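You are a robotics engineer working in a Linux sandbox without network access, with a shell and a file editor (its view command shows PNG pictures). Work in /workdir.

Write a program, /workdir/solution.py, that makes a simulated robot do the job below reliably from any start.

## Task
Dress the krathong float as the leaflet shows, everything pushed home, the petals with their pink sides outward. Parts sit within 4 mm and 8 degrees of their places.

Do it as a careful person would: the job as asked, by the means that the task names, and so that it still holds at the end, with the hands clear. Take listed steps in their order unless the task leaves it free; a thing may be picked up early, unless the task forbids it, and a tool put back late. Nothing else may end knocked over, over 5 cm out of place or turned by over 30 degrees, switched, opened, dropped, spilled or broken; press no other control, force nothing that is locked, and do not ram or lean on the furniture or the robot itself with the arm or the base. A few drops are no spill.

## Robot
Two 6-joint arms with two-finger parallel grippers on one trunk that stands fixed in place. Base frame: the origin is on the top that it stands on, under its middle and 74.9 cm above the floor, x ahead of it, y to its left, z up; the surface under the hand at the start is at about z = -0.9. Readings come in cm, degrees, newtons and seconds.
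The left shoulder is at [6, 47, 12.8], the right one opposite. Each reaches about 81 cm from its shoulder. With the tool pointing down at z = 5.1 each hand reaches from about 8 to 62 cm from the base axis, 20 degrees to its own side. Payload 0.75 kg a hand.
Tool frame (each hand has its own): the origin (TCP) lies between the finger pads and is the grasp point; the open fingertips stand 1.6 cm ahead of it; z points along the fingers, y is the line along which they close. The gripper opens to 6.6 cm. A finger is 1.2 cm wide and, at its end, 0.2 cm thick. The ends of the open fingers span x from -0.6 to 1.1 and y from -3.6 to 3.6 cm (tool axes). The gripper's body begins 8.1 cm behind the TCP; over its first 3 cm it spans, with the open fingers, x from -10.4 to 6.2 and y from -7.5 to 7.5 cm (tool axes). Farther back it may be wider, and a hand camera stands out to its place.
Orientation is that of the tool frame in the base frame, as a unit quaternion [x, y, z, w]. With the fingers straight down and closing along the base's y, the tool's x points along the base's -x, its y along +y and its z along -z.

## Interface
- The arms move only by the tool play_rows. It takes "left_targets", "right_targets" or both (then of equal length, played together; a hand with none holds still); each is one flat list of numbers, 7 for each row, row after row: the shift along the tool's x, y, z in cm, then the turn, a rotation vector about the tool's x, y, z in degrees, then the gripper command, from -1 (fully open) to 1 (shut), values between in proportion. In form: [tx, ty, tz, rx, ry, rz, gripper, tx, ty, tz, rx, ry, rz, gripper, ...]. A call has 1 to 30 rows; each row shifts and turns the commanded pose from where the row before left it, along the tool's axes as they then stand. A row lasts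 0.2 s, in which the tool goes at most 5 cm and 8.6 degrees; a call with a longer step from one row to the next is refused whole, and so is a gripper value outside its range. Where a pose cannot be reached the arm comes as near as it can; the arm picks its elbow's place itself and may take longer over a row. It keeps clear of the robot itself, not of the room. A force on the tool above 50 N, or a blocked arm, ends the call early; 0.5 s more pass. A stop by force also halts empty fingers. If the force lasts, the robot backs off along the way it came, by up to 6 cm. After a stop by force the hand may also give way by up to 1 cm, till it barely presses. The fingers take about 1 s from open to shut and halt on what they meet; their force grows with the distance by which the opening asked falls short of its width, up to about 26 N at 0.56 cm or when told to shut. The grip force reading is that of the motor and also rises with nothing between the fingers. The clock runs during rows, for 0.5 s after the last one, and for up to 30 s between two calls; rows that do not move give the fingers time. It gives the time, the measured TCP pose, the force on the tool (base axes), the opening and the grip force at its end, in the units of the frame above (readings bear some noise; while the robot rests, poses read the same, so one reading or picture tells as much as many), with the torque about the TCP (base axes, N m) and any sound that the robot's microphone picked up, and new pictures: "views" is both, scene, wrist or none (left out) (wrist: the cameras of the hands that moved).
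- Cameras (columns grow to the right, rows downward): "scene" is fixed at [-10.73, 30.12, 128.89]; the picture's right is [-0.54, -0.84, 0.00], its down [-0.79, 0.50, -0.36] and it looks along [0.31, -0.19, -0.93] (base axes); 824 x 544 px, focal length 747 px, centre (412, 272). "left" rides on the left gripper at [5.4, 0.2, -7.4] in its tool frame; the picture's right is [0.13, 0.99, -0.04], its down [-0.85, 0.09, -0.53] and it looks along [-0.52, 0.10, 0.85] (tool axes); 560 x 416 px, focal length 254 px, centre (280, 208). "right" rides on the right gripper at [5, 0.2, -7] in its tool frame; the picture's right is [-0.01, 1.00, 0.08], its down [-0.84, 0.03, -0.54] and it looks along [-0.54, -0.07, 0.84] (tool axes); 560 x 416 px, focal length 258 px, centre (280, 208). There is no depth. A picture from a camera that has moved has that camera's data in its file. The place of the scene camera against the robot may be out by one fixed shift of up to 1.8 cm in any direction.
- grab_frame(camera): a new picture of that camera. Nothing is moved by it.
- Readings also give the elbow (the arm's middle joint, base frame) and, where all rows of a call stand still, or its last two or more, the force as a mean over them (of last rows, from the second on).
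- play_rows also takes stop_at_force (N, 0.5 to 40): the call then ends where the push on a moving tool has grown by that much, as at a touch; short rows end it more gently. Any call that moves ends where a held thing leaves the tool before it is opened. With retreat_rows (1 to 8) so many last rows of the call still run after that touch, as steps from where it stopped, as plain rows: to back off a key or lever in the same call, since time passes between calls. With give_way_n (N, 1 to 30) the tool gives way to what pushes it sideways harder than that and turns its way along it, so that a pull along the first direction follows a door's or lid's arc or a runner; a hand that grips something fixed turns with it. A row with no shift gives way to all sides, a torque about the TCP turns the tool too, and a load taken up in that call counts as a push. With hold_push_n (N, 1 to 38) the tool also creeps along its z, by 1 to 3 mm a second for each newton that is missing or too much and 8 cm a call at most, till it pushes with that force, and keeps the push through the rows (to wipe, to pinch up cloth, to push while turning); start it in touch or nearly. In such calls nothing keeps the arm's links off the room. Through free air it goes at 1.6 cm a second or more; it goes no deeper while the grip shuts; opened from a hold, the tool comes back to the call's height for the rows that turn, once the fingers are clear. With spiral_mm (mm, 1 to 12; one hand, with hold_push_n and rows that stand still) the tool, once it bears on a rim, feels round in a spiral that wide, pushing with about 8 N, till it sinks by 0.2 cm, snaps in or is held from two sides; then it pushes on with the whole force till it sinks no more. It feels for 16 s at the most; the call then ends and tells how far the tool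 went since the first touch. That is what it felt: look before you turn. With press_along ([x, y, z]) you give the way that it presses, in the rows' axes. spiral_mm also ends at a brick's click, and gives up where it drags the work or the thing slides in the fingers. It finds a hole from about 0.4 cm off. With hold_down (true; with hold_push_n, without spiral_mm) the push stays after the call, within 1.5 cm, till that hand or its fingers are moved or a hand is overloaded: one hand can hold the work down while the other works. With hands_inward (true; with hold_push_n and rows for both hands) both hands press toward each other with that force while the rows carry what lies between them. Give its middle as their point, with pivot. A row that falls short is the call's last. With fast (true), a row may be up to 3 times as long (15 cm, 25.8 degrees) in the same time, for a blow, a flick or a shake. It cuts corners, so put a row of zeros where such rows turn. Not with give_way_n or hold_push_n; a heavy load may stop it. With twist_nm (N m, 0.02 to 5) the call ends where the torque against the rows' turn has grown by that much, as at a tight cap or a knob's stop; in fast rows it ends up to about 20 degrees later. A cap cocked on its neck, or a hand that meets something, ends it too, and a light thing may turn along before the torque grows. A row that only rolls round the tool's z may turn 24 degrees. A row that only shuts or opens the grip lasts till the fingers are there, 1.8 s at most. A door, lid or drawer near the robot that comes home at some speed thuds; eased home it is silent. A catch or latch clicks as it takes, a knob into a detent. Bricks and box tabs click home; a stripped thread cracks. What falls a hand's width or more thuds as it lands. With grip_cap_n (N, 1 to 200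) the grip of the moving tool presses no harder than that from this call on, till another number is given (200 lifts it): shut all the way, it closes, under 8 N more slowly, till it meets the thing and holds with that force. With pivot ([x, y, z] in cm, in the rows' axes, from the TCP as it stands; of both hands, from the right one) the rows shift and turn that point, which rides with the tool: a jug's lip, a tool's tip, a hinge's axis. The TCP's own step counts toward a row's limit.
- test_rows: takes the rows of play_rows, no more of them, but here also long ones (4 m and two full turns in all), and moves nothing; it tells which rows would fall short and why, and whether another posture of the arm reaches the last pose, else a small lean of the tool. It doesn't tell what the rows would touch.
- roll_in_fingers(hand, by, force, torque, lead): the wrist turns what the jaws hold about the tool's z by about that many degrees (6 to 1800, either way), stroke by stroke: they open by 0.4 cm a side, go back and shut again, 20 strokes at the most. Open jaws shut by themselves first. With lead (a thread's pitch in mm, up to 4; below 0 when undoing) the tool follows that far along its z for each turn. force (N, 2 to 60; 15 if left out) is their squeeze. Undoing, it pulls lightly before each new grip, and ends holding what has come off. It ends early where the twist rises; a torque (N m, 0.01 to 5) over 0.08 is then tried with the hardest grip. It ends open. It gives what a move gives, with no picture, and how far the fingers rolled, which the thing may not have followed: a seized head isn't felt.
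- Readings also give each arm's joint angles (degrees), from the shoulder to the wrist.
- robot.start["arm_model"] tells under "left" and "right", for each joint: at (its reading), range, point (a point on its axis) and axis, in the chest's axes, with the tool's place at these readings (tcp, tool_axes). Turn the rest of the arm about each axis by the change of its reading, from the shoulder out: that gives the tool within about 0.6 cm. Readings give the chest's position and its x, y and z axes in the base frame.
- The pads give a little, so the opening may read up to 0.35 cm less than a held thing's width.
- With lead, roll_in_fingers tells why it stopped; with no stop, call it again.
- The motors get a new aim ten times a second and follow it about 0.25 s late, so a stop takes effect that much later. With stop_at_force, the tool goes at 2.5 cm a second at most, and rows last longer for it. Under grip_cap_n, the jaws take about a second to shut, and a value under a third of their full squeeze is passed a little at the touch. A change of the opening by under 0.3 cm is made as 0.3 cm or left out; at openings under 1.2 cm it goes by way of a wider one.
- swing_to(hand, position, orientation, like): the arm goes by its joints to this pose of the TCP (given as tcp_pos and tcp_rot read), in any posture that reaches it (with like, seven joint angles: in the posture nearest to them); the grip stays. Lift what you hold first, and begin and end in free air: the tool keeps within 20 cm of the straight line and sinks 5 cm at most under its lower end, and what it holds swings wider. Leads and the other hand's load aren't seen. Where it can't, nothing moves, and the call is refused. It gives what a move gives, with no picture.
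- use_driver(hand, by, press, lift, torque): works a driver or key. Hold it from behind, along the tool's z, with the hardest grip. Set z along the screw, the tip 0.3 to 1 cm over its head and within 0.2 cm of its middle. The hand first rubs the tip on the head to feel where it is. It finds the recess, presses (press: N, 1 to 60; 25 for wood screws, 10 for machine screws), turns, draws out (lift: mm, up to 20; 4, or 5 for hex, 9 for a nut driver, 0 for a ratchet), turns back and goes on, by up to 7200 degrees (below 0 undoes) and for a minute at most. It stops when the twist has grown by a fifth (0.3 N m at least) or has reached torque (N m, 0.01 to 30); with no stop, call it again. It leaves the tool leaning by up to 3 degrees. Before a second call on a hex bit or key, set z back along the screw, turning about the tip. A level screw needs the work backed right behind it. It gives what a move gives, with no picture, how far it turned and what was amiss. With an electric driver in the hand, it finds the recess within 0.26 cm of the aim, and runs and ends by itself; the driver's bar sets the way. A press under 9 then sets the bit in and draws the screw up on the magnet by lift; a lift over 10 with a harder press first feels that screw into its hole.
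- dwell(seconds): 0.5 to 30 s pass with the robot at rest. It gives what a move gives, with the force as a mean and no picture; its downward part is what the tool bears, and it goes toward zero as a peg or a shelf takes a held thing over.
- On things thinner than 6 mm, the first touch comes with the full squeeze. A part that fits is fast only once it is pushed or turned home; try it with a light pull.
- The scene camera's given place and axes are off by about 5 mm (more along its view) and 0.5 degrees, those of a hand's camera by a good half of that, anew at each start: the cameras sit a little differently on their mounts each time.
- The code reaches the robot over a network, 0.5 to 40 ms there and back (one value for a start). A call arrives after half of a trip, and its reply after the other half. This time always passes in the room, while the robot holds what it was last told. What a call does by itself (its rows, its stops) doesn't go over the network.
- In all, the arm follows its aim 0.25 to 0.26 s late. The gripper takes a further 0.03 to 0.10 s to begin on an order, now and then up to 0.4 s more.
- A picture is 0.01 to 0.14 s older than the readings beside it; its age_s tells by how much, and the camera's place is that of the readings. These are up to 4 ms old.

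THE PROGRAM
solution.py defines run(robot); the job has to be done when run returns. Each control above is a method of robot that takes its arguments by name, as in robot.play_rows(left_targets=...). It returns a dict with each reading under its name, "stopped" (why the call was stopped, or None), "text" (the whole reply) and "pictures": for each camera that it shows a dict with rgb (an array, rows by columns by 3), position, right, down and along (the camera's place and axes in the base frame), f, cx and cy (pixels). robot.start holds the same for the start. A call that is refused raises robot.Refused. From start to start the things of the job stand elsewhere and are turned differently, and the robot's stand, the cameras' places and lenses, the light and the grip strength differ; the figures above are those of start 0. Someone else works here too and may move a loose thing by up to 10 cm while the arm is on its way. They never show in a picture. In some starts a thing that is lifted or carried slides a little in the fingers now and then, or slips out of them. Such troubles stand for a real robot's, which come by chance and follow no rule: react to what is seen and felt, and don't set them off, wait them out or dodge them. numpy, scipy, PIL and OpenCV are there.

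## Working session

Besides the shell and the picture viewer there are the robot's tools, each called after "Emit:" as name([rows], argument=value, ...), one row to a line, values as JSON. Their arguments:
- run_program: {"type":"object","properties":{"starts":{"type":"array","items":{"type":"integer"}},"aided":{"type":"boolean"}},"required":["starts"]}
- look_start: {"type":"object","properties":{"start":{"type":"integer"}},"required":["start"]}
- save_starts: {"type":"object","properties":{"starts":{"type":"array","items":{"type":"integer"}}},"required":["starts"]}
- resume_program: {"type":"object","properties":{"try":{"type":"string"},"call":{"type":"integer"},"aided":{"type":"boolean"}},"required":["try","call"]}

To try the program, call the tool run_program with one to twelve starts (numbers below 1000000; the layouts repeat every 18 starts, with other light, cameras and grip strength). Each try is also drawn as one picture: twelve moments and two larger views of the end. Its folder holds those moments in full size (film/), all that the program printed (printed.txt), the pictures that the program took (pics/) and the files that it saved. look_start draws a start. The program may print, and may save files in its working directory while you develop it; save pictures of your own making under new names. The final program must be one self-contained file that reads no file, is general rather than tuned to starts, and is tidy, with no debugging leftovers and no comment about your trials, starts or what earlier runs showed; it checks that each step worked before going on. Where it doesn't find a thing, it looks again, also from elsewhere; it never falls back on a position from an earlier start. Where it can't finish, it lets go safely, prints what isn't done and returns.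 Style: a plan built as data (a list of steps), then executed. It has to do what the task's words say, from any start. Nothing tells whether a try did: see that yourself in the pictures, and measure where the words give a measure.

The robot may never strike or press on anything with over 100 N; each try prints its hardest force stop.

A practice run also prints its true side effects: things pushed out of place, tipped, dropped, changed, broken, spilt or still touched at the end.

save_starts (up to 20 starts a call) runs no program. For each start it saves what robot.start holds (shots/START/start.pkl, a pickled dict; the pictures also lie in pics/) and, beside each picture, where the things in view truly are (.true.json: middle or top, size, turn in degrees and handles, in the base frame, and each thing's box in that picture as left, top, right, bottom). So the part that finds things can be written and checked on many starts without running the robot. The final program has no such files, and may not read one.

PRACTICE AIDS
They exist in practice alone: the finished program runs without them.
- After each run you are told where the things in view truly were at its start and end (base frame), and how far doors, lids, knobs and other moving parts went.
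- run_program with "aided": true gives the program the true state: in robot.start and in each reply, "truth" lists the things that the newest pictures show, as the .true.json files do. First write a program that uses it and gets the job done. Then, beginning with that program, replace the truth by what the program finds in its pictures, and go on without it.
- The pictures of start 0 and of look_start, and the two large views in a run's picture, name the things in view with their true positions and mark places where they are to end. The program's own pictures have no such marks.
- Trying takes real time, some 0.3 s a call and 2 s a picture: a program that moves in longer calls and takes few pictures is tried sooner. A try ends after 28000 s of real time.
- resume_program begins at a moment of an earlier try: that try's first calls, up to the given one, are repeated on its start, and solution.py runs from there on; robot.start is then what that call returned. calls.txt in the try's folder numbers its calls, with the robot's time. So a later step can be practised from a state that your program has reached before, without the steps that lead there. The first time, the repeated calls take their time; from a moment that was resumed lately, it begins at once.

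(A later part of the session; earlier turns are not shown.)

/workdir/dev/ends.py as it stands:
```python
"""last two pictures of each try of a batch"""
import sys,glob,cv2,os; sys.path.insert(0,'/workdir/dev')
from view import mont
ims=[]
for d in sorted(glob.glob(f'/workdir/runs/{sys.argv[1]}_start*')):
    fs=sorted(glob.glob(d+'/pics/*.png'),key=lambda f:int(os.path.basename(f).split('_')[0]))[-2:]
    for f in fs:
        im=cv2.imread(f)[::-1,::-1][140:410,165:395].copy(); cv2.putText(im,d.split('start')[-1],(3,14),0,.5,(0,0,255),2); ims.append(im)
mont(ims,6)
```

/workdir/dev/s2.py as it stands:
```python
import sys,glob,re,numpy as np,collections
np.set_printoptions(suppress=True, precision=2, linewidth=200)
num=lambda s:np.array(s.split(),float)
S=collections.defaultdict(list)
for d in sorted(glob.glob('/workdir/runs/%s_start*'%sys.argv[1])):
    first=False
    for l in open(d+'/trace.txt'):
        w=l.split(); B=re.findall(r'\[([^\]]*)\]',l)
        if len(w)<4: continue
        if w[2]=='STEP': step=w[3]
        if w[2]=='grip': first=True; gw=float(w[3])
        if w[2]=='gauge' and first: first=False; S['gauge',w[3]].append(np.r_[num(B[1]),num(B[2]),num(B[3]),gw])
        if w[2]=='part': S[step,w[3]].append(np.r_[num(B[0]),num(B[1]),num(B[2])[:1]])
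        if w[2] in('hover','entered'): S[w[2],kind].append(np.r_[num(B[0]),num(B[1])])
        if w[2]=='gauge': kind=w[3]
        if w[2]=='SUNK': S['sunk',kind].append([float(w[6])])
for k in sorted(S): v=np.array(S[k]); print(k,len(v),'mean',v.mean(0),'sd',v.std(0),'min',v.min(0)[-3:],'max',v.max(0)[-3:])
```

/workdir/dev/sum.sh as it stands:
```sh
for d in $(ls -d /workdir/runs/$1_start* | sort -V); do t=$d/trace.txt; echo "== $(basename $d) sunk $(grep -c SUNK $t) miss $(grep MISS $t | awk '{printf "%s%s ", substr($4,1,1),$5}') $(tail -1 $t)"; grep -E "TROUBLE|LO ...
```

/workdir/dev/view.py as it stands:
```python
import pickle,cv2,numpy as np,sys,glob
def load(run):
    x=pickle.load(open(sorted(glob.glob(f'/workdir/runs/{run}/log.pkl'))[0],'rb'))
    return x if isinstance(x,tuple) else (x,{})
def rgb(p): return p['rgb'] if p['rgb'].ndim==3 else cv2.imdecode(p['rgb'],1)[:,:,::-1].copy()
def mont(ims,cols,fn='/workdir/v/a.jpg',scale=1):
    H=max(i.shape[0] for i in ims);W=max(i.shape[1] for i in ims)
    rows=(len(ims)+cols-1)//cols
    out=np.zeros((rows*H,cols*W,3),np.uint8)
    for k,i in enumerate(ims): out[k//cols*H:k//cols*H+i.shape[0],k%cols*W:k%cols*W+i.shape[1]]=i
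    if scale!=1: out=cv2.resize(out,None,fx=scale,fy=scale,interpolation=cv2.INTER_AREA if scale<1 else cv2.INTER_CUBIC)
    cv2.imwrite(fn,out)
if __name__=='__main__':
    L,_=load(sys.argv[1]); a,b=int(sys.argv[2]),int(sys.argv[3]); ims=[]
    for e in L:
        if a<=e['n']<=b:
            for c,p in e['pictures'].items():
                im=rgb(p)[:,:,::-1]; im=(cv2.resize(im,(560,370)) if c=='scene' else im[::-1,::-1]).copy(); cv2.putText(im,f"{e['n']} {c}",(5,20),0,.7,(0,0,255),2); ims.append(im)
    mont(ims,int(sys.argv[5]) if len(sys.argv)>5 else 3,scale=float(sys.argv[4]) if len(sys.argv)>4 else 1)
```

Emit:
run_program(starts=[361,362,363,365,366,369,370,371,372,373,374,375])

```text
start 361: the program ran to its end; ended at 1760 s after 1231 calls; force stops 0; side effects: none; picture: runs/017_start361/film.png
truly, at the start (base frame, cm): banana trunk float middle [37.0, 0.0, 1.6], turned -85.0 degrees; marigold middle [25.4, -18.5, 2.7], turned -32.0 degrees; marigold middle [25.5, -25.4, 2.7], turned 52.0 degrees; marigold middle [25.5, -32.3, 2.7], turned -103.0 degrees; marigold middle [31.9, -21.6, 2.7], turned -51.0 degrees; marigold middle [32.0, -29.0, 2.7], turned -31.0 degrees; folded leaf petal middle [29.0, 36.3, 5.0], turned -88.0 degrees; folded leaf petal middle [29.5, 26.1, 5.0], turned -88.0 degrees; folded leaf petal middle [36.0, 36.6, 5.0], turned -88.0 degrees; folded leaf petal middle [36.5, 26.4, 5.0], turned -88.0 degrees; folded leaf petal middle [43.1, 36.9, 5.0], turned -87.0 degrees; folded leaf petal middle [43.5, 26.7, 5.0], turned -88.0 degrees; yellow candle middle [38.8, -25.2, 5.1], turned 127.0 degrees; incense stick middle [45.8, -17.8, 8.1], turned -89.0 degrees; incense stick middle [45.8, -25.2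, 8.1], turned -89.0 degrees; incense stick middle [45.8, -32.6, 8.1], turned -89.0 degrees
truly, at the end (base frame, cm): banana trunk float middle [36.9, 0.1, 1.6], turned -86.0 degrees; marigold middle [32.8, 2.6, 4.0], turned -90.0 degrees; marigold middle [41.6, 0.4, 4.0], turned 28.0 degrees; marigold middle [38.7, -4.4, 4.0], turned -128.0 degrees; marigold middle [38.0, 4.8, 4.0], turned 2.0 degrees; marigold middle [33.2, -3.0, 4.0], turned -48.0 degrees; folded leaf petal middle [41.9, 5.9, 6.3], turned 139.0 degrees; folded leaf petal middle [45.2, 0.7, 6.3], turned 94.0 degrees; folded leaf petal middle [28.6, -0.6, 6.3], turned -86.0 degrees; folded leaf petal middle [31.1, 5.1, 6.3], turned -131.0 degrees; folded leaf petal middle [42.6, -4.9, 6.3], turned 49.0 degrees; folded leaf petal middle [36.3, 8.3, 6.3], turned -174.0 degrees; folded leaf petal middle [37.5, -8.3, 6.3], turned 3.0 degrees; folded leaf petal middle [31.9, -5.7, 6.3], turned -41.0 degrees; yellow candle middle [36.9, 0.1, 6.4], turned -170.0 degrees; incense stick middle [35.7, -2.1, 9.4], turned -70.0 degrees
The krathong is dressed.

start 362: the program ran to its end; ended at 1599 s after 1077 calls; force stops 0; side effects: none; picture: runs/017_start362/film.png
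truly, at the start (base frame, cm): banana trunk float middle [34.3, -2.3, 1.4], turned -93.0 degrees; marigold middle [22.1, -21.1, 2.5], turned -130.0 degrees; marigold middle [22.6, -28.2, 2.5], turned 128.0 degrees; marigold middle [23.1, -35.3, 2.5], turned 32.0 degrees; marigold middle [28.9, -23.9, 2.5], turned -105.0 degrees; marigold middle [29.5, -31.5, 2.5], turned 114.0 degrees; folded leaf petal middle [17.0, 32.4, 4.8], turned -85.0 degrees; folded leaf petal middle [17.9, 22.1, 4.8], turned -85.0 degrees; folded leaf petal middle [24.1, 33.0, 4.8], turned -85.0 degrees; folded leaf petal middle [25.0, 22.7, 4.8], turned -85.0 degrees; folded leaf petal middle [31.3, 33.7, 4.8], turned -85.0 degrees; folded leaf petal middle [32.2, 23.3, 4.8], turned -85.0 degrees; folded leaf petal middle [38.4, 34.3, 4.8], turned -85.0 degrees; folded leaf petal middle [39.3, 24.0, 4.8], turned -85.0 degrees; yellow candle middle [36.2, -27.2, 5.0], turned -89.0 degrees; incense stick middle [42.6, -19.1, 8.0], turned -86.0 degrees
truly, at the end (base frame, cm): banana trunk float middle [34.6, -2.5, 1.4], turned -93.0 degrees; marigold middle [30.7, 0.6, 3.9], turned 175.0 degrees; marigold middle [39.4, -2.7, 3.9], turned 143.0 degrees; marigold middle [35.8, -7.2, 3.9], turned 12.0 degrees; marigold middle [36.3, 2.1, 3.9], turned -50.0 degrees; marigold middle [30.4, -5.1, 3.9], turned -158.0 degrees; folded leaf petal middle [29.3, 3.3, 6.2], turned -137.0 degrees; folded leaf petal middle [34.9, 6.0, 6.2], turned 178.0 degrees; folded leaf petal middle [26.1, -2.0, 6.2], turned -93.0 degrees; folded leaf petal middle [40.4, 2.8, 6.2], turned 132.0 degrees; folded leaf petal middle [28.7, -7.7, 6.2], turned -48.0 degrees; folded leaf petal middle [43.0, -2.9,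 6.2], turned 88.0 degrees; folded leaf petal middle [39.8, -8.3, 6.2], turned 42.0 degrees; folded leaf petal middle [34.1, -10.9, 6.2], turned -3.0 degrees; yellow candle middle [34.5, -2.5, 6.3], turned -42.0 degrees; incense stick middle [33.3, -4.4, 9.3], turned -65.0 degrees
The krathong is dressed.

start 363: the program ran to its end; ended at 1861 s after 1313 calls; force stops 0; side effects: none; picture: runs/017_start363/film.png
truly, at the start (base frame, cm): banana trunk float middle [38.6, -3.0, 1.0], turned -74.0 degrees; marigold middle [27.9, -23.8, 2.2], turned 112.0 degrees; marigold middle [28.5, -31.0, 2.2], turned 39.0 degrees; marigold middle [29.2, -38.2, 2.2], turned 9.0 degrees; marigold middle [34.9, -26.5, 2.2], turned 85.0 degrees; marigold middle [35.6, -34.2, 2.2], turned 71.0 degrees; folded leaf petal middle [20.7, 32.0, 4.5], turned -89.0 degrees; folded leaf petal middle [20.9, 21.5, 4.5], turned -89.0 degrees; folded leaf petal middle [28.0, 32.1, 4.5], turned -89.0 degrees; folded leaf petal middle [28.2, 21.6, 4.5], turned -89.0 degrees; folded leaf petal middle [35.3, 32.3, 4.5], turned -89.0 degrees; folded leaf petal middle [35.5, 21.7, 4.5], turned -89.0 degrees; folded leaf petal middle [42.6, 32.4, 4.5], turned -89.0 degrees; folded leaf petal middle [42.7, 21.8, 4.5], turned -89.0 degrees; yellow candle middle [42.4, -29.7, 4.7], turned -80.0 degrees; incense stick middle [48.7, -21.3, 7.7], turned -85.0 degrees
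truly, at the end (base frame, cm): banana trunk float middle [38.5, -3.2, 1.0], turned -73.0 degrees; marigold middle [33.9, -1.5, 3.5], turned 168.0 degrees; marigold middle [35.6, -7.1, 3.5], turned 119.0 degrees; marigold middle [41.4, -7.2, 3.5], turned 46.0 degrees; marigold middle [38.7, 1.8, 3.5], turned 148.0 degrees; marigold middle [43.3, -1.7, 3.5], turned 155.0 degrees; folded leaf petal middle [36.1, 5.0, 5.8], turned -163.0 degrees; folded leaf petal middle [41.0, -11.3, 5.8], turned 17.0 degrees; folded leaf petal middle [42.3, 4.0, 5.8], turned 152.0 degrees; folded leaf petal middle [45.7, -6.9, 5.8], turned 62.0 degrees; folded leaf petal middle [46.7, -0.7, 5.8], turned 107.0 degrees; folded leaf petal middle [30.4, -5.6, 5.8], turned -71.0 degrees; folded leaf petal middle [31.4, 0.6, 5.8], turned -118.0 degrees; folded leaf petal middle [34.8, -10.3, 5.8], turned -29.0 degrees; yellow candle middle [38.6, -3.2, 6.0], turned -29.0 degrees; incense stick middle [37.8, -5.2, 9.1], turned -41.0 degrees
The krathong is dressed.

start 365: the program ran to its end; ended at 1971 s after 1255 calls; force stops 0; side effects: none; picture: runs/017_start365/film.png
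truly, at the start (base frame, cm): banana trunk float middle [34.9, -4.7, 1.6], turned -96.0 degrees; marigold middle [21.2, -21.8, 2.8], turned -171.0 degrees; marigold middle [20.8, -29.1, 2.8], turned -25.0 degrees; marigold middle [20.5, -36.4, 2.8], turned -81.0 degrees; marigold middle [27.8, -25.5, 2.8], turned -95.0 degrees; marigold middle [27.4, -33.3, 2.8], turned -99.0 degrees; folded leaf petal middle [21.4, 34.6, 5.1], turned -94.0 degrees; folded leaf petal middle [20.7, 24.0, 5.1], turned -94.0 degrees; folded leaf petal middle [28.8, 34.1, 5.1], turned -94.0 degrees; folded leaf petal middle [28.1, 23.5, 5.1], turned -94.0 degrees; folded leaf petal middle [36.2, 33.7, 5.1], turned -94.0 degrees; folded leaf petal middle [35.5, 23.0, 5.1], turned -94.0 degrees; folded leaf petal middle [43.5, 33.2, 5.1], turned -94.0 degrees; folded leaf petal middle [42.8, 22.5, 5.1], turned -94.0 degrees; yellow candle middle [34.9, -29.8, 5.3], turned 103.0 degrees; incense stick middle [42.7, -22.5, 8.4], turned -93.0 degrees
truly, at the end (base frame, cm): banana trunk float middle [34.7, -4.4, 1.6], turned -95.0 degrees; marigold middle [30.9, -1.1, 4.1], turned 130.0 degrees; marigold middle [30.4, -7.0, 4.1], turned -52.0 degrees; marigold middle [35.8, -9.4, 4.1], turned -126.0 degrees; marigold middle [36.7, 0.2, 4.1], turned -45.0 degrees; marigold middle [39.7, -4.9, 4.1], turned 61.0 degrees; folded leaf petal middle [39.9, -10.6, 6.5], turned 40.0 degrees; folded leaf petal middle [28.5, -9.6, 6.5], turned -51.0 degrees; folded leaf petal middle [26.0, -3.6, 6.5], turned -94.0 degrees; folded leaf petal middle [43.4, -5.2, 6.5], turned 85.0 degrees; folded leaf petal middle [35.5, 4.3, 6.5], turned 174.0 degrees; folded leaf petal middle [40.9, 0.8,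 6.5], turned 130.0 degrees; folded leaf petal middle [33.9, -13.1, 6.5], turned -6.0 degrees; folded leaf petal middle [29.5, 1.8, 6.5], turned -140.0 degrees; yellow candle middle [34.7, -4.4, 6.7], turned 127.0 degrees; incense stick middle [33.2, -6.0, 9.8], turned -74.0 degrees
The krathong is dressed.

start 366: the program ran to its end; ended at 1712 s after 1177 calls; force stops 0; side effects: none; picture: runs/017_start366/film.png
truly, at the start (base frame, cm): banana trunk float middle [39.2, -3.1, 1.6], turned -88.0 degrees; marigold middle [28.7, -27.2, 2.9], turned -121.0 degrees; marigold middle [30.0, -34.5, 2.9], turned 77.0 degrees; marigold middle [31.3, -41.7, 2.9], turned -32.0 degrees; marigold middle [36.1, -29.4, 2.9], turned -33.0 degrees; marigold middle [37.5, -37.1, 2.9], turned 38.0 degrees; folded leaf petal middle [20.0, 31.6, 5.3], turned -85.0 degrees; folded leaf petal middle [21.1, 20.9, 5.3], turned -85.0 degrees; folded leaf petal middle [27.5, 32.3, 5.3], turned -85.0 degrees; folded leaf petal middle [28.5, 21.5, 5.3], turned -85.0 degrees; folded leaf petal middle [34.9, 33.0, 5.3], turned -85.0 degrees; folded leaf petal middle [35.9, 22.2, 5.3], turned -85.0 degrees; folded leaf petal middle [42.3, 33.7, 5.3], turned -85.0 degrees; folded leaf petal middle [43.4, 22.9, 5.3], turned -85.0 degrees; yellow candle middle [44.0, -31.9, 5.4], turned -128.0 degrees; incense stick middle [50.1, -23.1, 8.6], turned -80.0 degrees
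truly, at the end (base frame, cm): banana trunk float middle [39.5, -3.1, 1.6], turned -88.0 degrees; marigold middle [40.9, 1.8, 4.3], turned -69.0 degrees; marigold middle [41.2, -7.9, 4.3], turned 136.0 degrees; marigold middle [35.6, -6.2, 4.3], turned 45.0 degrees; marigold middle [35.3, -0.2, 4.3], turned 19.0 degrees; marigold middle [44.6, -3.0, 4.3], turned 115.0 degrees; folded leaf petal middle [39.2, 5.7, 6.6], turned -177.0 degrees; folded leaf petal middle [39.9, -11.9, 6.6], turned 2.0 degrees; folded leaf petal middle [45.1, 2.9, 6.6], turned 137.0 degrees; folded leaf petal middle [45.5, -8.7, 6.6], turned 47.0 degrees; folded leaf petal middle [48.4, -2.8, 6.6], turned 92.0 degrees; folded leaf petal middle [30.7, -3.4, 6.6], turned -88.0 degrees; folded leaf petal middle [34.0, -9.1, 6.6], turned -42.0 degrees; folded leaf petal middle [33.6, 2.5, 6.6], turned -133.0 degrees; yellow candle middle [39.5, -3.1, 6.8], turned -96.0 degrees; incense stick middle [38.7, -4.9, 9.9], turned -51.0 degrees
The krathong is dressed.

start 369: the program ran to its end; ended at 1608 s after 1095 calls; force stops 0; side effects: none; picture: runs/017_start369/film.png
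truly, at the start (base frame, cm): banana trunk float middle [36.7, -2.7, 1.8], turned -94.0 degrees; marigold middle [24.2, -22.5, 3.0], turned 151.0 degrees; marigold middle [23.9, -29.4, 3.0], turned 170.0 degrees; marigold middle [23.7, -36.4, 3.0], turned 142.0 degrees; marigold middle [30.5, -26.0, 3.0], turned -121.0 degrees; marigold middle [30.3, -33.4, 3.0], turned 104.0 degrees; folded leaf petal middle [25.3, 32.6, 5.2], turned -92.0 degrees; folded leaf petal middle [25.0, 22.5, 5.2], turned -92.0 degrees; folded leaf petal middle [32.4, 32.4, 5.2], turned -92.0 degrees; folded leaf petal middle [32.0, 22.2, 5.2], turned -92.0 degrees; folded leaf petal middle [39.4, 32.2, 5.2], turned -92.0 degrees; folded leaf petal middle [39.1, 22.0, 5.2], turned -92.0 degrees; folded leaf petal middle [46.4, 31.9, 5.2], turned -92.0 degrees; folded leaf petal middle [46.1, 21.7, 5.2], turned -92.0 degrees; yellow candle middle [37.4, -29.9, 5.4], turned -64.0 degrees; incense stick middle [44.6, -22.5, 8.3], turned -92.0 degrees
truly, at the end (base frame, cm): banana trunk float middle [37.1, -2.8, 1.8], turned -94.0 degrees; marigold middle [38.9, 1.6, 4.3], turned 114.0 degrees; marigold middle [33.1, -5.4, 4.3], turned 144.0 degrees; marigold middle [41.9, -3.2, 4.3], turned 130.0 degrees; marigold middle [38.2, -7.5, 4.3], turned -72.0 degrees; marigold middle [33.4, 0.3, 4.3], turned 155.0 degrees; folded leaf petal middle [42.9, 2.2, 6.5], turned 131.0 degrees; folded leaf petal middle [36.6, -11.2, 6.5], turned -4.0 degrees; folded leaf petal middle [31.3, -7.9, 6.5], turned -49.0 degrees; folded leaf petal middle [28.8, -2.3, 6.5], turned -94.0 degrees; folded leaf petal middle [45.4, -3.4, 6.5], turned 86.0 degrees; folded leaf petal middle [32.1, 2.9, 6.5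], turned -138.0 degrees; folded leaf petal middle [37.7, 5.5, 6.5], turned 176.0 degrees; folded leaf petal middle [42.1, -8.6, 6.5], turned 41.0 degrees; yellow candle middle [37.1, -2.8, 6.7], turned -16.0 degrees; incense stick middle [35.8, -4.7, 9.6], turned -63.0 degrees
The krathong is dressed.

start 370: the program ran to its end; ended at 1579 s after 1051 calls; force stops 0; side effects: none; picture: runs/017_start370/film.png
truly, at the start (base frame, cm): banana trunk float middle [33.3, -5.7, 1.9], turned -85.0 degrees; marigold middle [24.6, -27.8, 3.1], turned -82.0 degrees; marigold middle [25.2, -35.0, 3.1], turned -122.0 degrees; marigold middle [25.9, -42.2, 3.1], turned -11.0 degrees; marigold middle [31.6, -30.6, 3.1], turned -71.0 degrees; marigold middle [32.3, -38.2, 3.1], turned -98.0 degrees; folded leaf petal middle [15.0, 23.2, 5.5], turned -72.0 degrees; folded leaf petal middle [18.3, 13.1, 5.5], turned -72.0 degrees; folded leaf petal middle [22.0, 25.5, 5.5], turned -72.0 degrees; folded leaf petal middle [25.2, 15.4, 5.5], turned -72.0 degrees; folded leaf petal middle [29.0, 27.7, 5.5], turned -72.0 degrees; folded leaf petal middle [32.2, 17.6, 5.5], turned -72.0 degrees; folded leaf petal middle [35.9, 29.9, 5.5], turned -72.0 degrees; folded leaf petal middle [39.2, 19.8, 5.5], turned -72.0 degrees; yellow candle middle [39.1, -33.8, 5.6], turned -60.0 degrees; incense stick middle [45.6, -25.3, 8.7], turned -85.0 degrees
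truly, at the end (base frame, cm): banana trunk float middle [33.5, -5.5, 1.9], turned -87.0 degrees; marigold middle [35.3, -10.2, 4.5], turned -27.0 degrees; marigold middle [29.3, -2.7, 4.5], turned -115.0 degrees; marigold middle [34.8, -0.7, 4.5], turned 80.0 degrees; marigold middle [29.6, -8.6, 4.5], turned -51.0 degrees; marigold middle [38.5, -5.2, 4.5], turned -99.0 degrees; folded leaf petal middle [38.9, 0.4, 6.8], turned 136.0 degrees; folded leaf petal middle [33.9, -14.2, 6.8], turned 2.0 degrees; folded leaf petal middle [33.1, 3.2, 6.8], turned -177.0 degrees; folded leaf petal middle [28.1, -11.4, 6.8], turned -41.0 degrees; folded leaf petal middle [42.1, -5.1, 6.8], turned 92.0 degrees; folded leaf petal middle [27.6, -0.1, 6.8], turned -132.0 degrees; folded leaf petal middle [39.4, -10.9, 6.8], turned 48.0 degrees; folded leaf petal middle [24.9, -5.9, 6.8], turned -87.0 degrees; yellow candle middle [33.5, -5.5, 7.0], turned 13.0 degrees; incense stick middle [32.6, -7.2, 10.1], turned -62.0 degrees
The krathong is dressed.

start 371: the program ran to its end; ended at 798 s after 481 calls; force stops 0; side effects: krathong petal1 is still touched; picture: runs/017_start371/film.png
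truly, at the start (base frame, cm): banana trunk float middle [35.4, -6.6, 1.1], turned -97.0 degrees; marigold middle [22.8, -24.0, 2.4], turned 67.0 degrees; marigold middle [22.2, -31.3, 2.4], turned -26.0 degrees; marigold middle [21.6, -38.6, 2.4], turned -93.0 degrees; marigold middle [29.3, -27.9, 2.4], turned -177.0 degrees; marigold middle [28.6, -35.7, 2.4], turned -140.0 degrees; folded leaf petal middle [24.9, 29.9, 4.7], turned -91.0 degrees; folded leaf petal middle [24.7, 19.2, 4.7], turned -91.0 degrees; folded leaf petal middle [32.3, 29.8, 4.7], turned -91.0 degrees; folded leaf petal middle [32.1, 19.1, 4.7], turned -91.0 degrees; folded leaf petal middle [39.7, 29.7, 4.7], turned -91.0 degrees; folded leaf petal middle [39.5, 19.0, 4.7], turned -91.0 degrees; folded leaf petal middle [47.1, 29.6, 4.7], turned -91.0 degrees; folded leaf petal middle [46.9, 18.9, 4.7], turned -91.0 degrees; yellow candle middle [36.2, -32.4, 4.9], turned 169.0 degrees; incense stick middle [44.4, -25.4, 8.0], turned -95.0 degrees
truly, at the end (base frame, cm): banana trunk float middle [35.4, -6.7, 1.1], turned -96.0 degrees; marigold middle [40.4, -7.2, 3.7], turned 61.0 degrees; marigold middle [30.9, -9.2, 3.7], turned -36.0 degrees; marigold middle [36.4, -11.7, 3.7], turned 177.0 degrees; marigold middle [31.7, -3.3, 3.7], turned -128.0 degrees; marigold middle [37.5, -2.1, 3.7], turned -79.0 degrees; folded leaf petal middle [24.7, 29.7, 4.7], turned -90.0 degrees; folded leaf petal middle [24.2, 19.3, 8.2], turned -90.0 degrees; folded leaf petal middle [32.1, 29.8, 4.7], turned -91.0 degrees; folded leaf petal middle [41.7, -1.6, 6.1], turned 129.0 degrees; folded leaf petal middle [39.5, 29.7, 4.7], turned -90.0 degrees; folded leaf petal middle [39.5, 19.0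, 4.7], turned -90.0 degrees; folded leaf petal middle [26.6, -5.7, 6.1], turned -96.0 degrees; folded leaf petal middle [46.9, 19.0, 4.7], turned -90.0 degrees; yellow candle middle [35.2, -32.8, 4.9], turned 169.0 degrees; incense stick middle [43.3, -25.8, 8.0], turned -94.0 degrees
The right hand stays where it is: the right hand has no clear way.
Not done, since the right hand has no clear way. The float lacks: candle, petal, petal, petal, petal, petal, petal, incense, incense, incense.

start 372: the program ran to its end; ended at 1837 s after 1186 calls; force stops 0; side effects: none; picture: runs/017_start372/film.png
truly, at the start (base frame, cm): banana trunk float middle [36.4, -3.2, 1.6], turned -89.0 degrees; marigold middle [22.8, -23.0, 2.8], turned 106.0 degrees; marigold middle [22.4, -30.3, 2.8], turned -26.0 degrees; marigold middle [22.1, -37.5, 2.8], turned -89.0 degrees; marigold middle [29.4, -26.7, 2.8], turned 25.0 degrees; marigold middle [29.0, -34.4, 2.8], turned 21.0 degrees; folded leaf petal middle [24.2, 33.0, 5.1], turned -93.0 degrees; folded leaf petal middle [23.6, 22.4, 5.1], turned -93.0 degrees; folded leaf petal middle [31.5, 32.6, 5.1], turned -93.0 degrees; folded leaf petal middle [30.9, 22.0, 5.1], turned -93.0 degrees; folded leaf petal middle [38.9, 32.2, 5.1], turned -93.0 degrees; folded leaf petal middle [38.2, 21.6, 5.1], turned -93.0 degrees; folded leaf petal middle [46.2, 31.7, 5.1], turned -93.0 degrees; folded leaf petal middle [45.6, 21.1, 5.1], turned -94.0 degrees; yellow candle middle [36.4, -30.9, 5.3], turned -13.0 degrees; incense stick middle [43.8, -23.4, 8.4], turned -93.0 degrees
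truly, at the end (base frame, cm): banana trunk float middle [31.4, 2.5, 1.6], turned -90.0 degrees; marigold middle [33.0, -2.3, 4.1], turned 68.0 degrees; marigold middle [27.3, -0.5, 4.1], turned -48.0 degrees; marigold middle [36.4, 2.4, 4.1], turned -118.0 degrees; marigold middle [32.9, 7.2, 4.1], turned 86.0 degrees; marigold middle [27.3, 5.4, 4.1], turned 79.0 degrees; folded leaf petal middle [31.4, 11.2, 6.5], turned 179.0 degrees; folded leaf petal middle [25.7, -3.2, 6.5], turned -44.0 degrees; folded leaf petal middle [40.1, 2.4, 6.5], turned 88.0 degrees; folded leaf petal middle [25.8, 8.1, 6.5], turned -135.0 degrees; folded leaf petal middle [31.3, -6.2, 6.5], turned 0.0 degrees; folded leaf petal middle [22.7, 2.5, 6.5], turned -90.0 degrees; folded leaf petal middle [37.1, 8.1, 6.5], turned 133.0 degrees; folded leaf petal middle [37.0, -3.3, 6.5], turned 45.0 degrees; yellow candle middle [31.4, 2.4, 6.7], turned 20.0 degrees; incense stick middle [30.5, 0.7, 9.7], turned -62.0 degrees
The krathong is dressed.

start 373: the program ran to its end; ended at 1560 s after 1043 calls; force stops 0; side effects: none; picture: runs/017_start373/film.png
truly, at the start (base frame, cm): banana trunk float middle [39.8, -2.3, 1.3], turned -88.0 degrees; marigold middle [28.2, -23.3, 2.5], turned -176.0 degrees; marigold middle [28.7, -30.3, 2.5], turned 28.0 degrees; marigold middle [29.2, -37.3, 2.5], turned -177.0 degrees; marigold middle [34.9, -26.1, 2.5], turned 103.0 degrees; marigold middle [35.5, -33.5, 2.5], turned 131.0 degrees; folded leaf petal middle [21.7, 33.2, 4.7], turned -89.0 degrees; folded leaf petal middle [22.0, 22.9, 4.7], turned -89.0 degrees; folded leaf petal middle [28.8, 33.3, 4.7], turned -89.0 degrees; folded leaf petal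 middle [29.1, 23.1, 4.7], turned -89.0 degrees; folded leaf petal middle [35.9, 33.5, 4.7], turned -89.0 degrees; folded leaf petal middle [36.2, 23.2, 4.7], turned -89.0 degrees; folded leaf petal middle [43.0, 33.7, 4.7], turned -88.0 degrees; folded leaf petal middle [43.3, 23.4, 4.7], turned -89.0 degrees; yellow candle middle [42.2, -29.3, 4.9], turned -155.0 degrees; incense stick middle [48.6, -21.5, 7.9], turned -86.0 degrees
truly, at the end (base frame, cm): banana trunk float middle [39.7, -2.2, 1.3], turned -88.0 degrees; marigold middle [35.7, 0.5, 3.8], turned 138.0 degrees; marigold middle [44.5, -2.0, 3.8], turned 30.0 degrees; marigold middle [35.9, -5.1, 3.8], turned 156.0 degrees; marigold middle [41.3, -6.7, 3.8], turned 153.0 degrees; marigold middle [41.0, 2.4, 3.8], turned 130.0 degrees; folded leaf petal middle [34.1, 3.1, 6.1], turned -133.0 degrees; folded leaf petal middle [39.4, 6.2, 6.1], turned -178.0 degrees; folded leaf petal middle [31.3, -2.4, 6.1], turned -88.0 degrees; folded leaf petal middle [45.0, 3.5, 6.1], turned 137.0 degrees; folded leaf petal middle [45.4, -7.5, 6.1], turned 47.0 degrees; folded leaf petal middle [48.1, -1.9, 6.1], turned 92.0 degrees; folded leaf petal middle [40.0, -10.6, 6.1], turned 2.0 degrees; folded leaf petal middle [34.4, -7.8, 6.1], turned -43.0 degrees; yellow candle middle [39.7, -2.2, 6.2], turned -102.0 degrees; incense stick middle [38.6, -4.1, 9.2], turned -66.0 degrees
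The krathong is dressed.

start 374: the program ran to its end; ended at 1695 s after 1190 calls; force stops 0; side effects: none; picture: runs/017_start374/film.png
truly, at the start (base frame, cm): banana trunk float middle [34.7, 1.8, 1.7], turned -84.0 degrees; marigold middle [24.3, -19.4, 2.9], turned -131.0 degrees; marigold middle [24.9, -26.6, 2.9], turned 107.0 degrees; marigold middle [25.4, -33.7, 2.9], turned 40.0 degrees; marigold middle [31.3, -22.3, 2.9], turned -114.0 degrees; marigold middle [31.8, -29.9, 2.9], turned -110.0 degrees; folded leaf petal middle [17.1, 34.2, 5.2], turned -84.0 degrees; folded leaf petal middle [18.3, 23.7, 5.2], turned -84.0 degrees; folded leaf petal middle [25.5, 24.5, 5.2], turned -84.0 degrees; folded leaf petal middle [31.6, 35.8, 5.2], turned -84.0 degrees; folded leaf petal middle [32.7, 25.4, 5.2], turned -84.0 degrees; folded leaf petal middle [38.8, 36.6, 5.2], turned -83.0 degrees; folded leaf petal middle [39.9, 26.2, 5.2], turned -84.0 degrees; incense stick middle [45.3, -17.5, 8.4], turned -86.0 degrees; incense stick middle [45.8, -24.8, 8.4], turned -86.0 degrees; incense stick middle [46.3, -32.8, 8.4], turned -86.0 degrees
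truly, at the end (base frame, cm): banana trunk float middle [35.5, 1.5, 1.7], turned -85.0 degrees; marigold middle [31.3, 4.0, 4.2], turned -179.0 degrees; marigold middle [37.5, -3.0, 4.2], turned 162.0 degrees; marigold middle [40.4, 2.0, 4.2], turned 20.0 degrees; marigold middle [36.6, 6.3, 4.2], turned -60.0 degrees; marigold middle [31.8, -1.8, 4.2], turned -43.0 degrees; folded leaf petal middle [29.4, 6.5, 6.6], turned -130.0 degrees; folded leaf petal middle [34.7, 10.0, 6.6], turned -175.0 degrees; folded leaf petal middle [26.9, 0.7, 6.6], turned -85.0 degrees; folded leaf petal middle [40.5, 7.6, 6.6], turned 140.0 degrees; folded leaf petal middle [30.5, -4.6, 6.6], turned -40.0 degrees; folded leaf petal middle [44.1, 2.3, 6.6], turned 96.0 degrees; folded leaf petal middle [36.3, -7.1, 6.6], turned 5.0 degrees; folded leaf petal middle [41.6, -3.6, 6.6], turned 51.0 degrees; yellow candle middle [35.5, 1.5, 6.7], turned 31.0 degrees; incense stick middle [34.6, -0.7, 9.8], turned -72.0 degrees
The krathong is dressed.

start 375: the program ran to its end; ended at 2062 s after 1434 calls; force stops 0; side effects: none; picture: runs/017_start375/film.png
truly, at the start (base frame, cm): banana trunk float middle [39.9, -7.0, 1.1], turned -89.0 degrees; marigold middle [28.4, -27.0, 2.2], turned 102.0 degrees; marigold middle [29.3, -33.9, 2.2], turned 142.0 degrees; marigold middle [30.1, -40.8, 2.2], turned 110.0 degrees; marigold middle [35.3, -29.4, 2.2], turned -148.0 degrees; marigold middle [36.2, -36.8, 2.2], turned 158.0 degrees; folded leaf petal middle [19.2, 28.2, 4.5], turned -86.0 degrees; folded leaf petal middle [19.8, 17.9, 4.5], turned -86.0 degrees; folded leaf petal middle [26.2, 28.6, 4.5], turned -86.0 degrees; folded leaf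 petal middle [26.9, 18.4, 4.5], turned -86.0 degrees; folded leaf petal middle [33.3, 29.1, 4.5], turned -86.0 degrees; folded leaf petal middle [33.9, 18.9, 4.5], turned -86.0 degrees; folded leaf petal middle [40.3, 29.5, 4.5], turned -86.0 degrees; folded leaf petal middle [41.0, 19.3, 4.5], turned -87.0 degrees; yellow candle middle [42.7, -32.3, 4.7], turned -176.0 degrees; incense stick middle [48.7, -23.8, 7.6], turned -83.0 degrees
truly, at the end (base frame, cm): banana trunk float middle [38.4, -6.7, 1.1], turned -94.0 degrees; marigold middle [40.2, -2.3, 3.5], turned 25.0 degrees; marigold middle [39.5, -11.4, 3.5], turned 130.0 degrees; marigold middle [43.2, -7.1, 3.5], turned 87.0 degrees; marigold middle [34.7, -3.6, 3.5], turned -70.0 degrees; marigold middle [34.3, -9.2, 3.5], turned 84.0 degrees; folded leaf petal middle [33.3, -0.7, 5.8], turned -139.0 degrees; folded leaf petal middle [32.4, -11.7, 5.8], turned -49.0 degrees; folded leaf petal middle [30.2, -6.1, 5.8], turned -94.0 degrees; folded leaf petal middle [39.0, 1.5, 5.8], turned 175.0 degrees; folded leaf petal middle [37.8, -14.9, 5.8], turned -5.0 degrees; folded leaf petal middle [44.4, -1.7, 5.8], turned 130.0 degrees; folded leaf petal middle [46.6, -7.3, 5.8], turned 86.0 degrees; folded leaf petal middle [43.4, -12.7, 5.8], turned 41.0 degrees; yellow candle middle [38.4, -6.7, 6.0], turned -153.0 degrees; incense stick middle [37.3, -8.3, 8.9], turned -67.0 degrees
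The krathong is dressed.
```

```bash
cd /workdir; bash dev/sum.sh 017 6; python dev/s2.py 017 | grep -v "^('pick\|^('hover"; python dev/ends.py 017
```

```text
== 017_start361 sunk 19 miss p5 p6 p6 p8 c0  1231 1760 END 3025.89 70.57
== 017_start362 sunk 19 miss  1077 1598 END 2758.28 66.37
== 017_start363 sunk 20 miss m9 p7 p3 c0 i14 i15  1313 1860 END 3103.12 78.06
== 017_start365 sunk 19 miss p4  1255 1971 END 3460.49 142.99
731 1089 TROUBLE the petal is not where it was
786 1279 TROUBLE the petal is not where it was
== 017_start366 sunk 19 miss i14  1177 1711 END 3130.37 75.39
346 601 TROUBLE the right hand has no clear way
== 017_start369 sunk 19 miss  1095 1607 END 2702.39 68.87
== 017_start370 sunk 18 miss  1051 1579 END 2871.69 81.24
== 017_start371 sunk 7 miss  481 797 END 1258.1 47.63
351 613 TROUBLE the right hand has no clear way
470 788 TROUBLE the right hand has no clear way
473 791 TROUBLE the right hand has no clear way
475 793 TROUBLE the right hand has no clear way
477 794 TROUBLE the right hand has no clear way
== 017_start372 sunk 18 miss p3 p3 p3 p3 i14  1186 1836 END 3090.56 92.11
74 202 TROUBLE the float has been moved
== 017_start373 sunk 19 miss  1043 1560 END 3098.09 66.5
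== 017_start374 sunk 19 miss i14  1190 1695 END 3415.36 72.39
== 017_start375 sunk 22 miss p2 p5 p5 p5 p5 c0 c0 c0 c0 c0  1434 2061 END 4157.59 86.14
629 997 TROUBLE the right hand has no clear way
631 998 TROUBLE the right hand has no clear way
633 1000 TROUBLE the right hand has no clear way
('entered', 'candle') 18 mean [  0.79   0.22   0.01   5.72   0.49 112.06] sd [0.25 0.13 0.07 1.76 0.05 9.43] min [ 1.81  0.42 93.  ] max [  8.54   0.58 135.  ]
('entered', 'incense') 34 mean [  0.04  -0.     0.02   1.55   0.56 215.62] sd [ 0.11  0.07  0.11  0.73  0.04 25.67] min [  0.57   0.49 158.  ] max [  3.21   0.64 254.  ]
('entered', 'marigold') 60 mean [-0.08 -0.07 -0.13  6.36  0.51 95.53] sd [ 0.17  0.19  0.1   3.03  0.04 10.35] min [ 0.76  0.38 77.  ] max [ 13.89   0.59 120.  ]
('entered', 'petal') 117 mean [  0.04   0.03  -0.01   2.77   0.49 187.56] sd [ 0.1   0.24  0.18  2.13  0.06 26.52] min [  0.25   0.29 124.  ] max [ 11.61   0.67 272.  ]
('gauge', 'candle') 11 mean [-0.12 -0.03 -0.03  0.32 -0.11  0.69  0.52  0.58  1.03] sd [0.07 0.04 0.1  0.55 0.71 1.27 0.05 0.06 0.03] min [0.45 0.5  0.99] max [0.61 0.72 1.08]
('gauge', 'incense') 33 mean [-0.   -0.01 -0.17  0.08  0.5   0.32  0.57  0.69  0.34] sd [0.13 0.04 0.13 0.37 0.74 1.13 0.06 0.05 0.02] min [0.47 0.59 0.31] max [0.69 0.78 0.37]
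('gauge', 'marigold') 60 mean [-0.01 -0.   -0.12 -0.57  1.66  0.78  0.49  0.53  2.74] sd [0.12 0.08 0.11 2.09 1.67 1.74 0.04 0.05 0.11] min [0.4  0.38 2.49] max [0.57 0.62 2.94]
('gauge', 'petal') 114 mean [ 0.01  0.05 -0.03 -0.38  0.1   0.02  0.49  0.69  0.79] sd [0.17 0.59 0.18 5.29 1.3  2.81 0.06 0.05 0.05] min [0.37 0.54 0.71] max [0.6  0.81 0.92]
('release', 'candle') 11 mean [ 0.    0.01  0.16  0.55 -0.43  0.    0.58] sd [0.02 0.02 0.13 0.42 0.4  0.   0.05] min [-1.17  0.    0.47] max [0.02 0.   0.63]
('release', 'incense') 33 mean [-0.    0.    0.12 -0.02  0.22  0.    0.68] sd [0.02 0.03 0.14 1.22 0.99 0.   0.04] min [-1.51  0.    0.59] max [2.45 0.   0.74]
('release', 'marigold') 60 mean [ 0.   -0.    0.11  0.17 -0.02  0.    0.63] sd [0.02 0.02 0.06 1.03 0.99 0.   0.04] min [-2.55 -0.    0.52] max [ 2.16 -0.    0.71]
('release', 'petal') 114 mean [ 0.03  0.    0.2   0.09  0.3  -0.02  0.51] sd [0.04 0.03 0.21 2.19 0.46 1.53 0.06] min [-0.7  -6.55  0.37] max [1.61 5.14 0.66]
('sunk', 'candle') 11 mean [1.96] sd [0.03] min [1.92] max [2.01]
('sunk', 'incense') 33 mean [1.94] sd [0.09] min [1.71] max [2.3]
('sunk', 'marigold') 60 mean [1.92] sd [0.08] min [1.83] max [2.33]
('sunk', 'petal') 114 mean [1.86] sd [0.06] min [1.74] max [2.07]
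```

View /workdir/v/a.jpg

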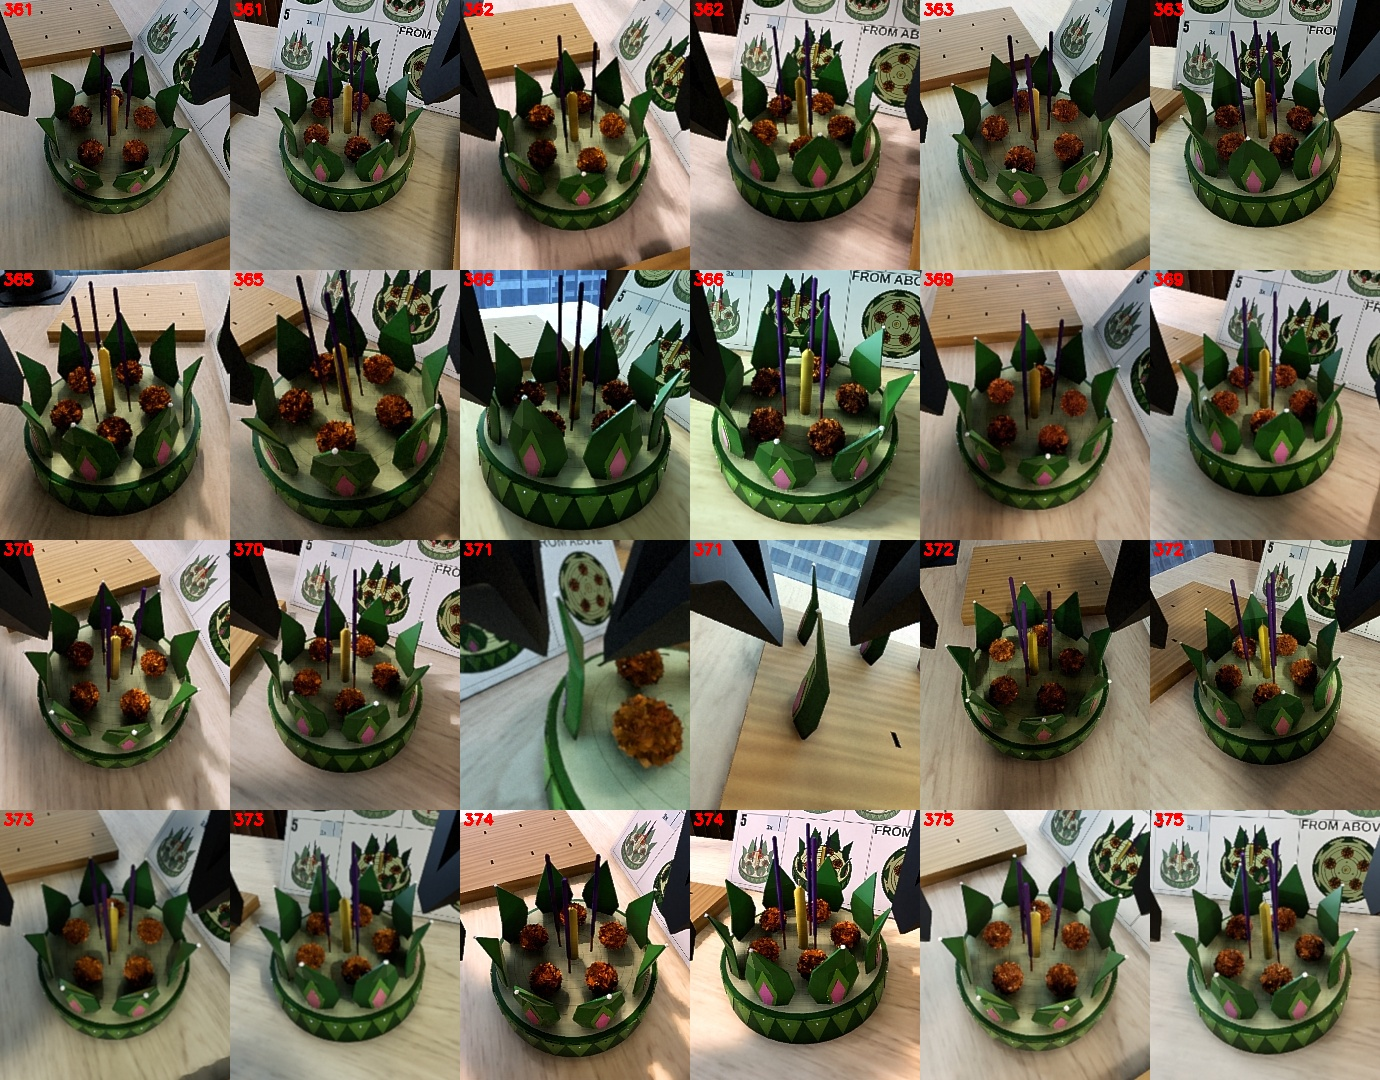

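```bash
cd /workdir; cat runs/017_start371/printed.txt; for x in 371:335:360 371:450:490 366:335:350 375:615:645; do IFS=: read s a b <<< $x; echo == $s; awk -v a=$a -v b=$b '$1>=a && $1<=b' runs/017_start$s/trace.txt | grep -v "creep\|seated" | cut -c1-200; done; grep -h "station" runs/017_start{371,366,375}/trace.txt | grep -v STEP
```

```text
The right hand stays where it is: the right hand has no clear way.
Not done, since the right hand has no clear way. The float lacks: candle, petal, petal, petal, petal, petal, petal, incense, incense, incense.
== 371
339 594 grip 0.76
347 600 STEP gauge
351 613 TROUBLE the right hand has no clear way
351 613 STEP wake
353 615 STEP inspect_float
360 633 locate [35.27 -7.18  3.  ] 0.0 13.05 0.58
360 633 STEP choose_stations
360 633 stage marigold 0.0 []
360 633 stage petal 28.77 [('l', None, 5, 5.1, 35), ('l', None, 2, 5.2, 35), ('r', None, 6, 7.7, 40), ('r', 2, 1, 5.2, 35), ('l', None, 2, 5.2, 35), ('l', None, 3, 5.2, 35), ('r', 5, 7, 7.7, 25), ('l'
360 633 stage candle 1.61 [('r', None, 0, 8.7, 20)]
360 633 stage incense 4.99 [('r', None, 15, 11.9, 25), ('r', None, 14, 11.9, 25), ('r', None, 16, 11.9, 25)]
360 633 STEP gauge
== 371
450 756 register [15  0 16] [-0.05  0.42 -0.22  0.01  0.01  0.1 ] 0.16
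450 756 part petal 2 [0.04 0.   0.18] [-0.97  0.25  0.28] [0.56 0.36]
450 756 STEP pick
455 774 part petal None [ 0.15 -0.42 -0.02] [-0.11  0.84  2.9 ] [0.64 0.42]
461 781 grip 0.8
470 788 STEP gauge
470 788 TROUBLE the right hand has no clear way
470 788 STEP wake
472 789 STEP inspect_float
473 791 TROUBLE the right hand has no clear way
473 791 STEP wake
475 793 STEP inspect_float
475 793 TROUBLE the right hand has no clear way
475 793 STEP wake
477 794 STEP inspect_float
477 794 TROUBLE the right hand has no clear way
477 794 STEP wake
479 796 STEP put_down
479 796 STEP park
479 796 STEP wake
481 797 STEP put_down
481 797 station right 2.22 [20.37 -7.3   8.1 ]
481 797 END 1258.1 47.63
== 366
335 582 grip 0.75
342 587 STEP gauge
346 601 TROUBLE the right hand has no clear way
346 601 STEP wake
348 603 STEP inspect_float
== 375
616 984 part petal None [ 0.07 -0.43  0.08] [-0.93 -0.25  0.95] [0.53 0.36]
619 989 grip 0.74
629 997 STEP gauge
629 997 TROUBLE the right hand has no clear way
629 997 STEP wake
631 998 STEP inspect_float
631 998 TROUBLE the right hand has no clear way
631 998 STEP wake
633 1000 STEP inspect_float
633 1000 TROUBLE the right hand has no clear way
633 1000 STEP wake
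635 1001 STEP inspect_float
643 1024 locate [38.66 -6.45  2.95] 0.0 15.8 0.55
643 1024 STEP choose_stations
643 1024 stage marigold 0.0 []
643 1024 stage petal 19.65 [('r', None, 6, 5.1, 35), ('r', 5, 7, 7.4, 25), ('l', None, 5, 5.0, 35), ('r', 7, 8, 7.4, 21), ('r', 5, 7, 7.4, 25), ('l', None, 5, 5.0, 35), ('l', None, 3, 5.0, 35), ('l', 
643 1024 stage candle 1.6 [('r', None, 0, 8.3, 20)]
643 1024 stage incense 6.35 [('r', None, 14, 11.4, 15), ('r', None, 15, 11.4, 15), ('r', None, 16, 11.4, 15)]
643 1024 STEP gauge
62 160 station left 2.13 [20.03 -4.22  8.27]
62 160 station right 2.22 [20.03 -7.22  8.27]
481 797 station right 2.22 [20.37 -7.3   8.1 ]
64 164 station left 2.28 [24.04 -3.25  8.46]
64 164 station right 2.22 [22.04 -3.25  8.46]
64 166 station left 2.13 [26.11 -7.06  8.3 ]
64 166 station right 2.1 [24.11 -7.06  8.3 ]
```

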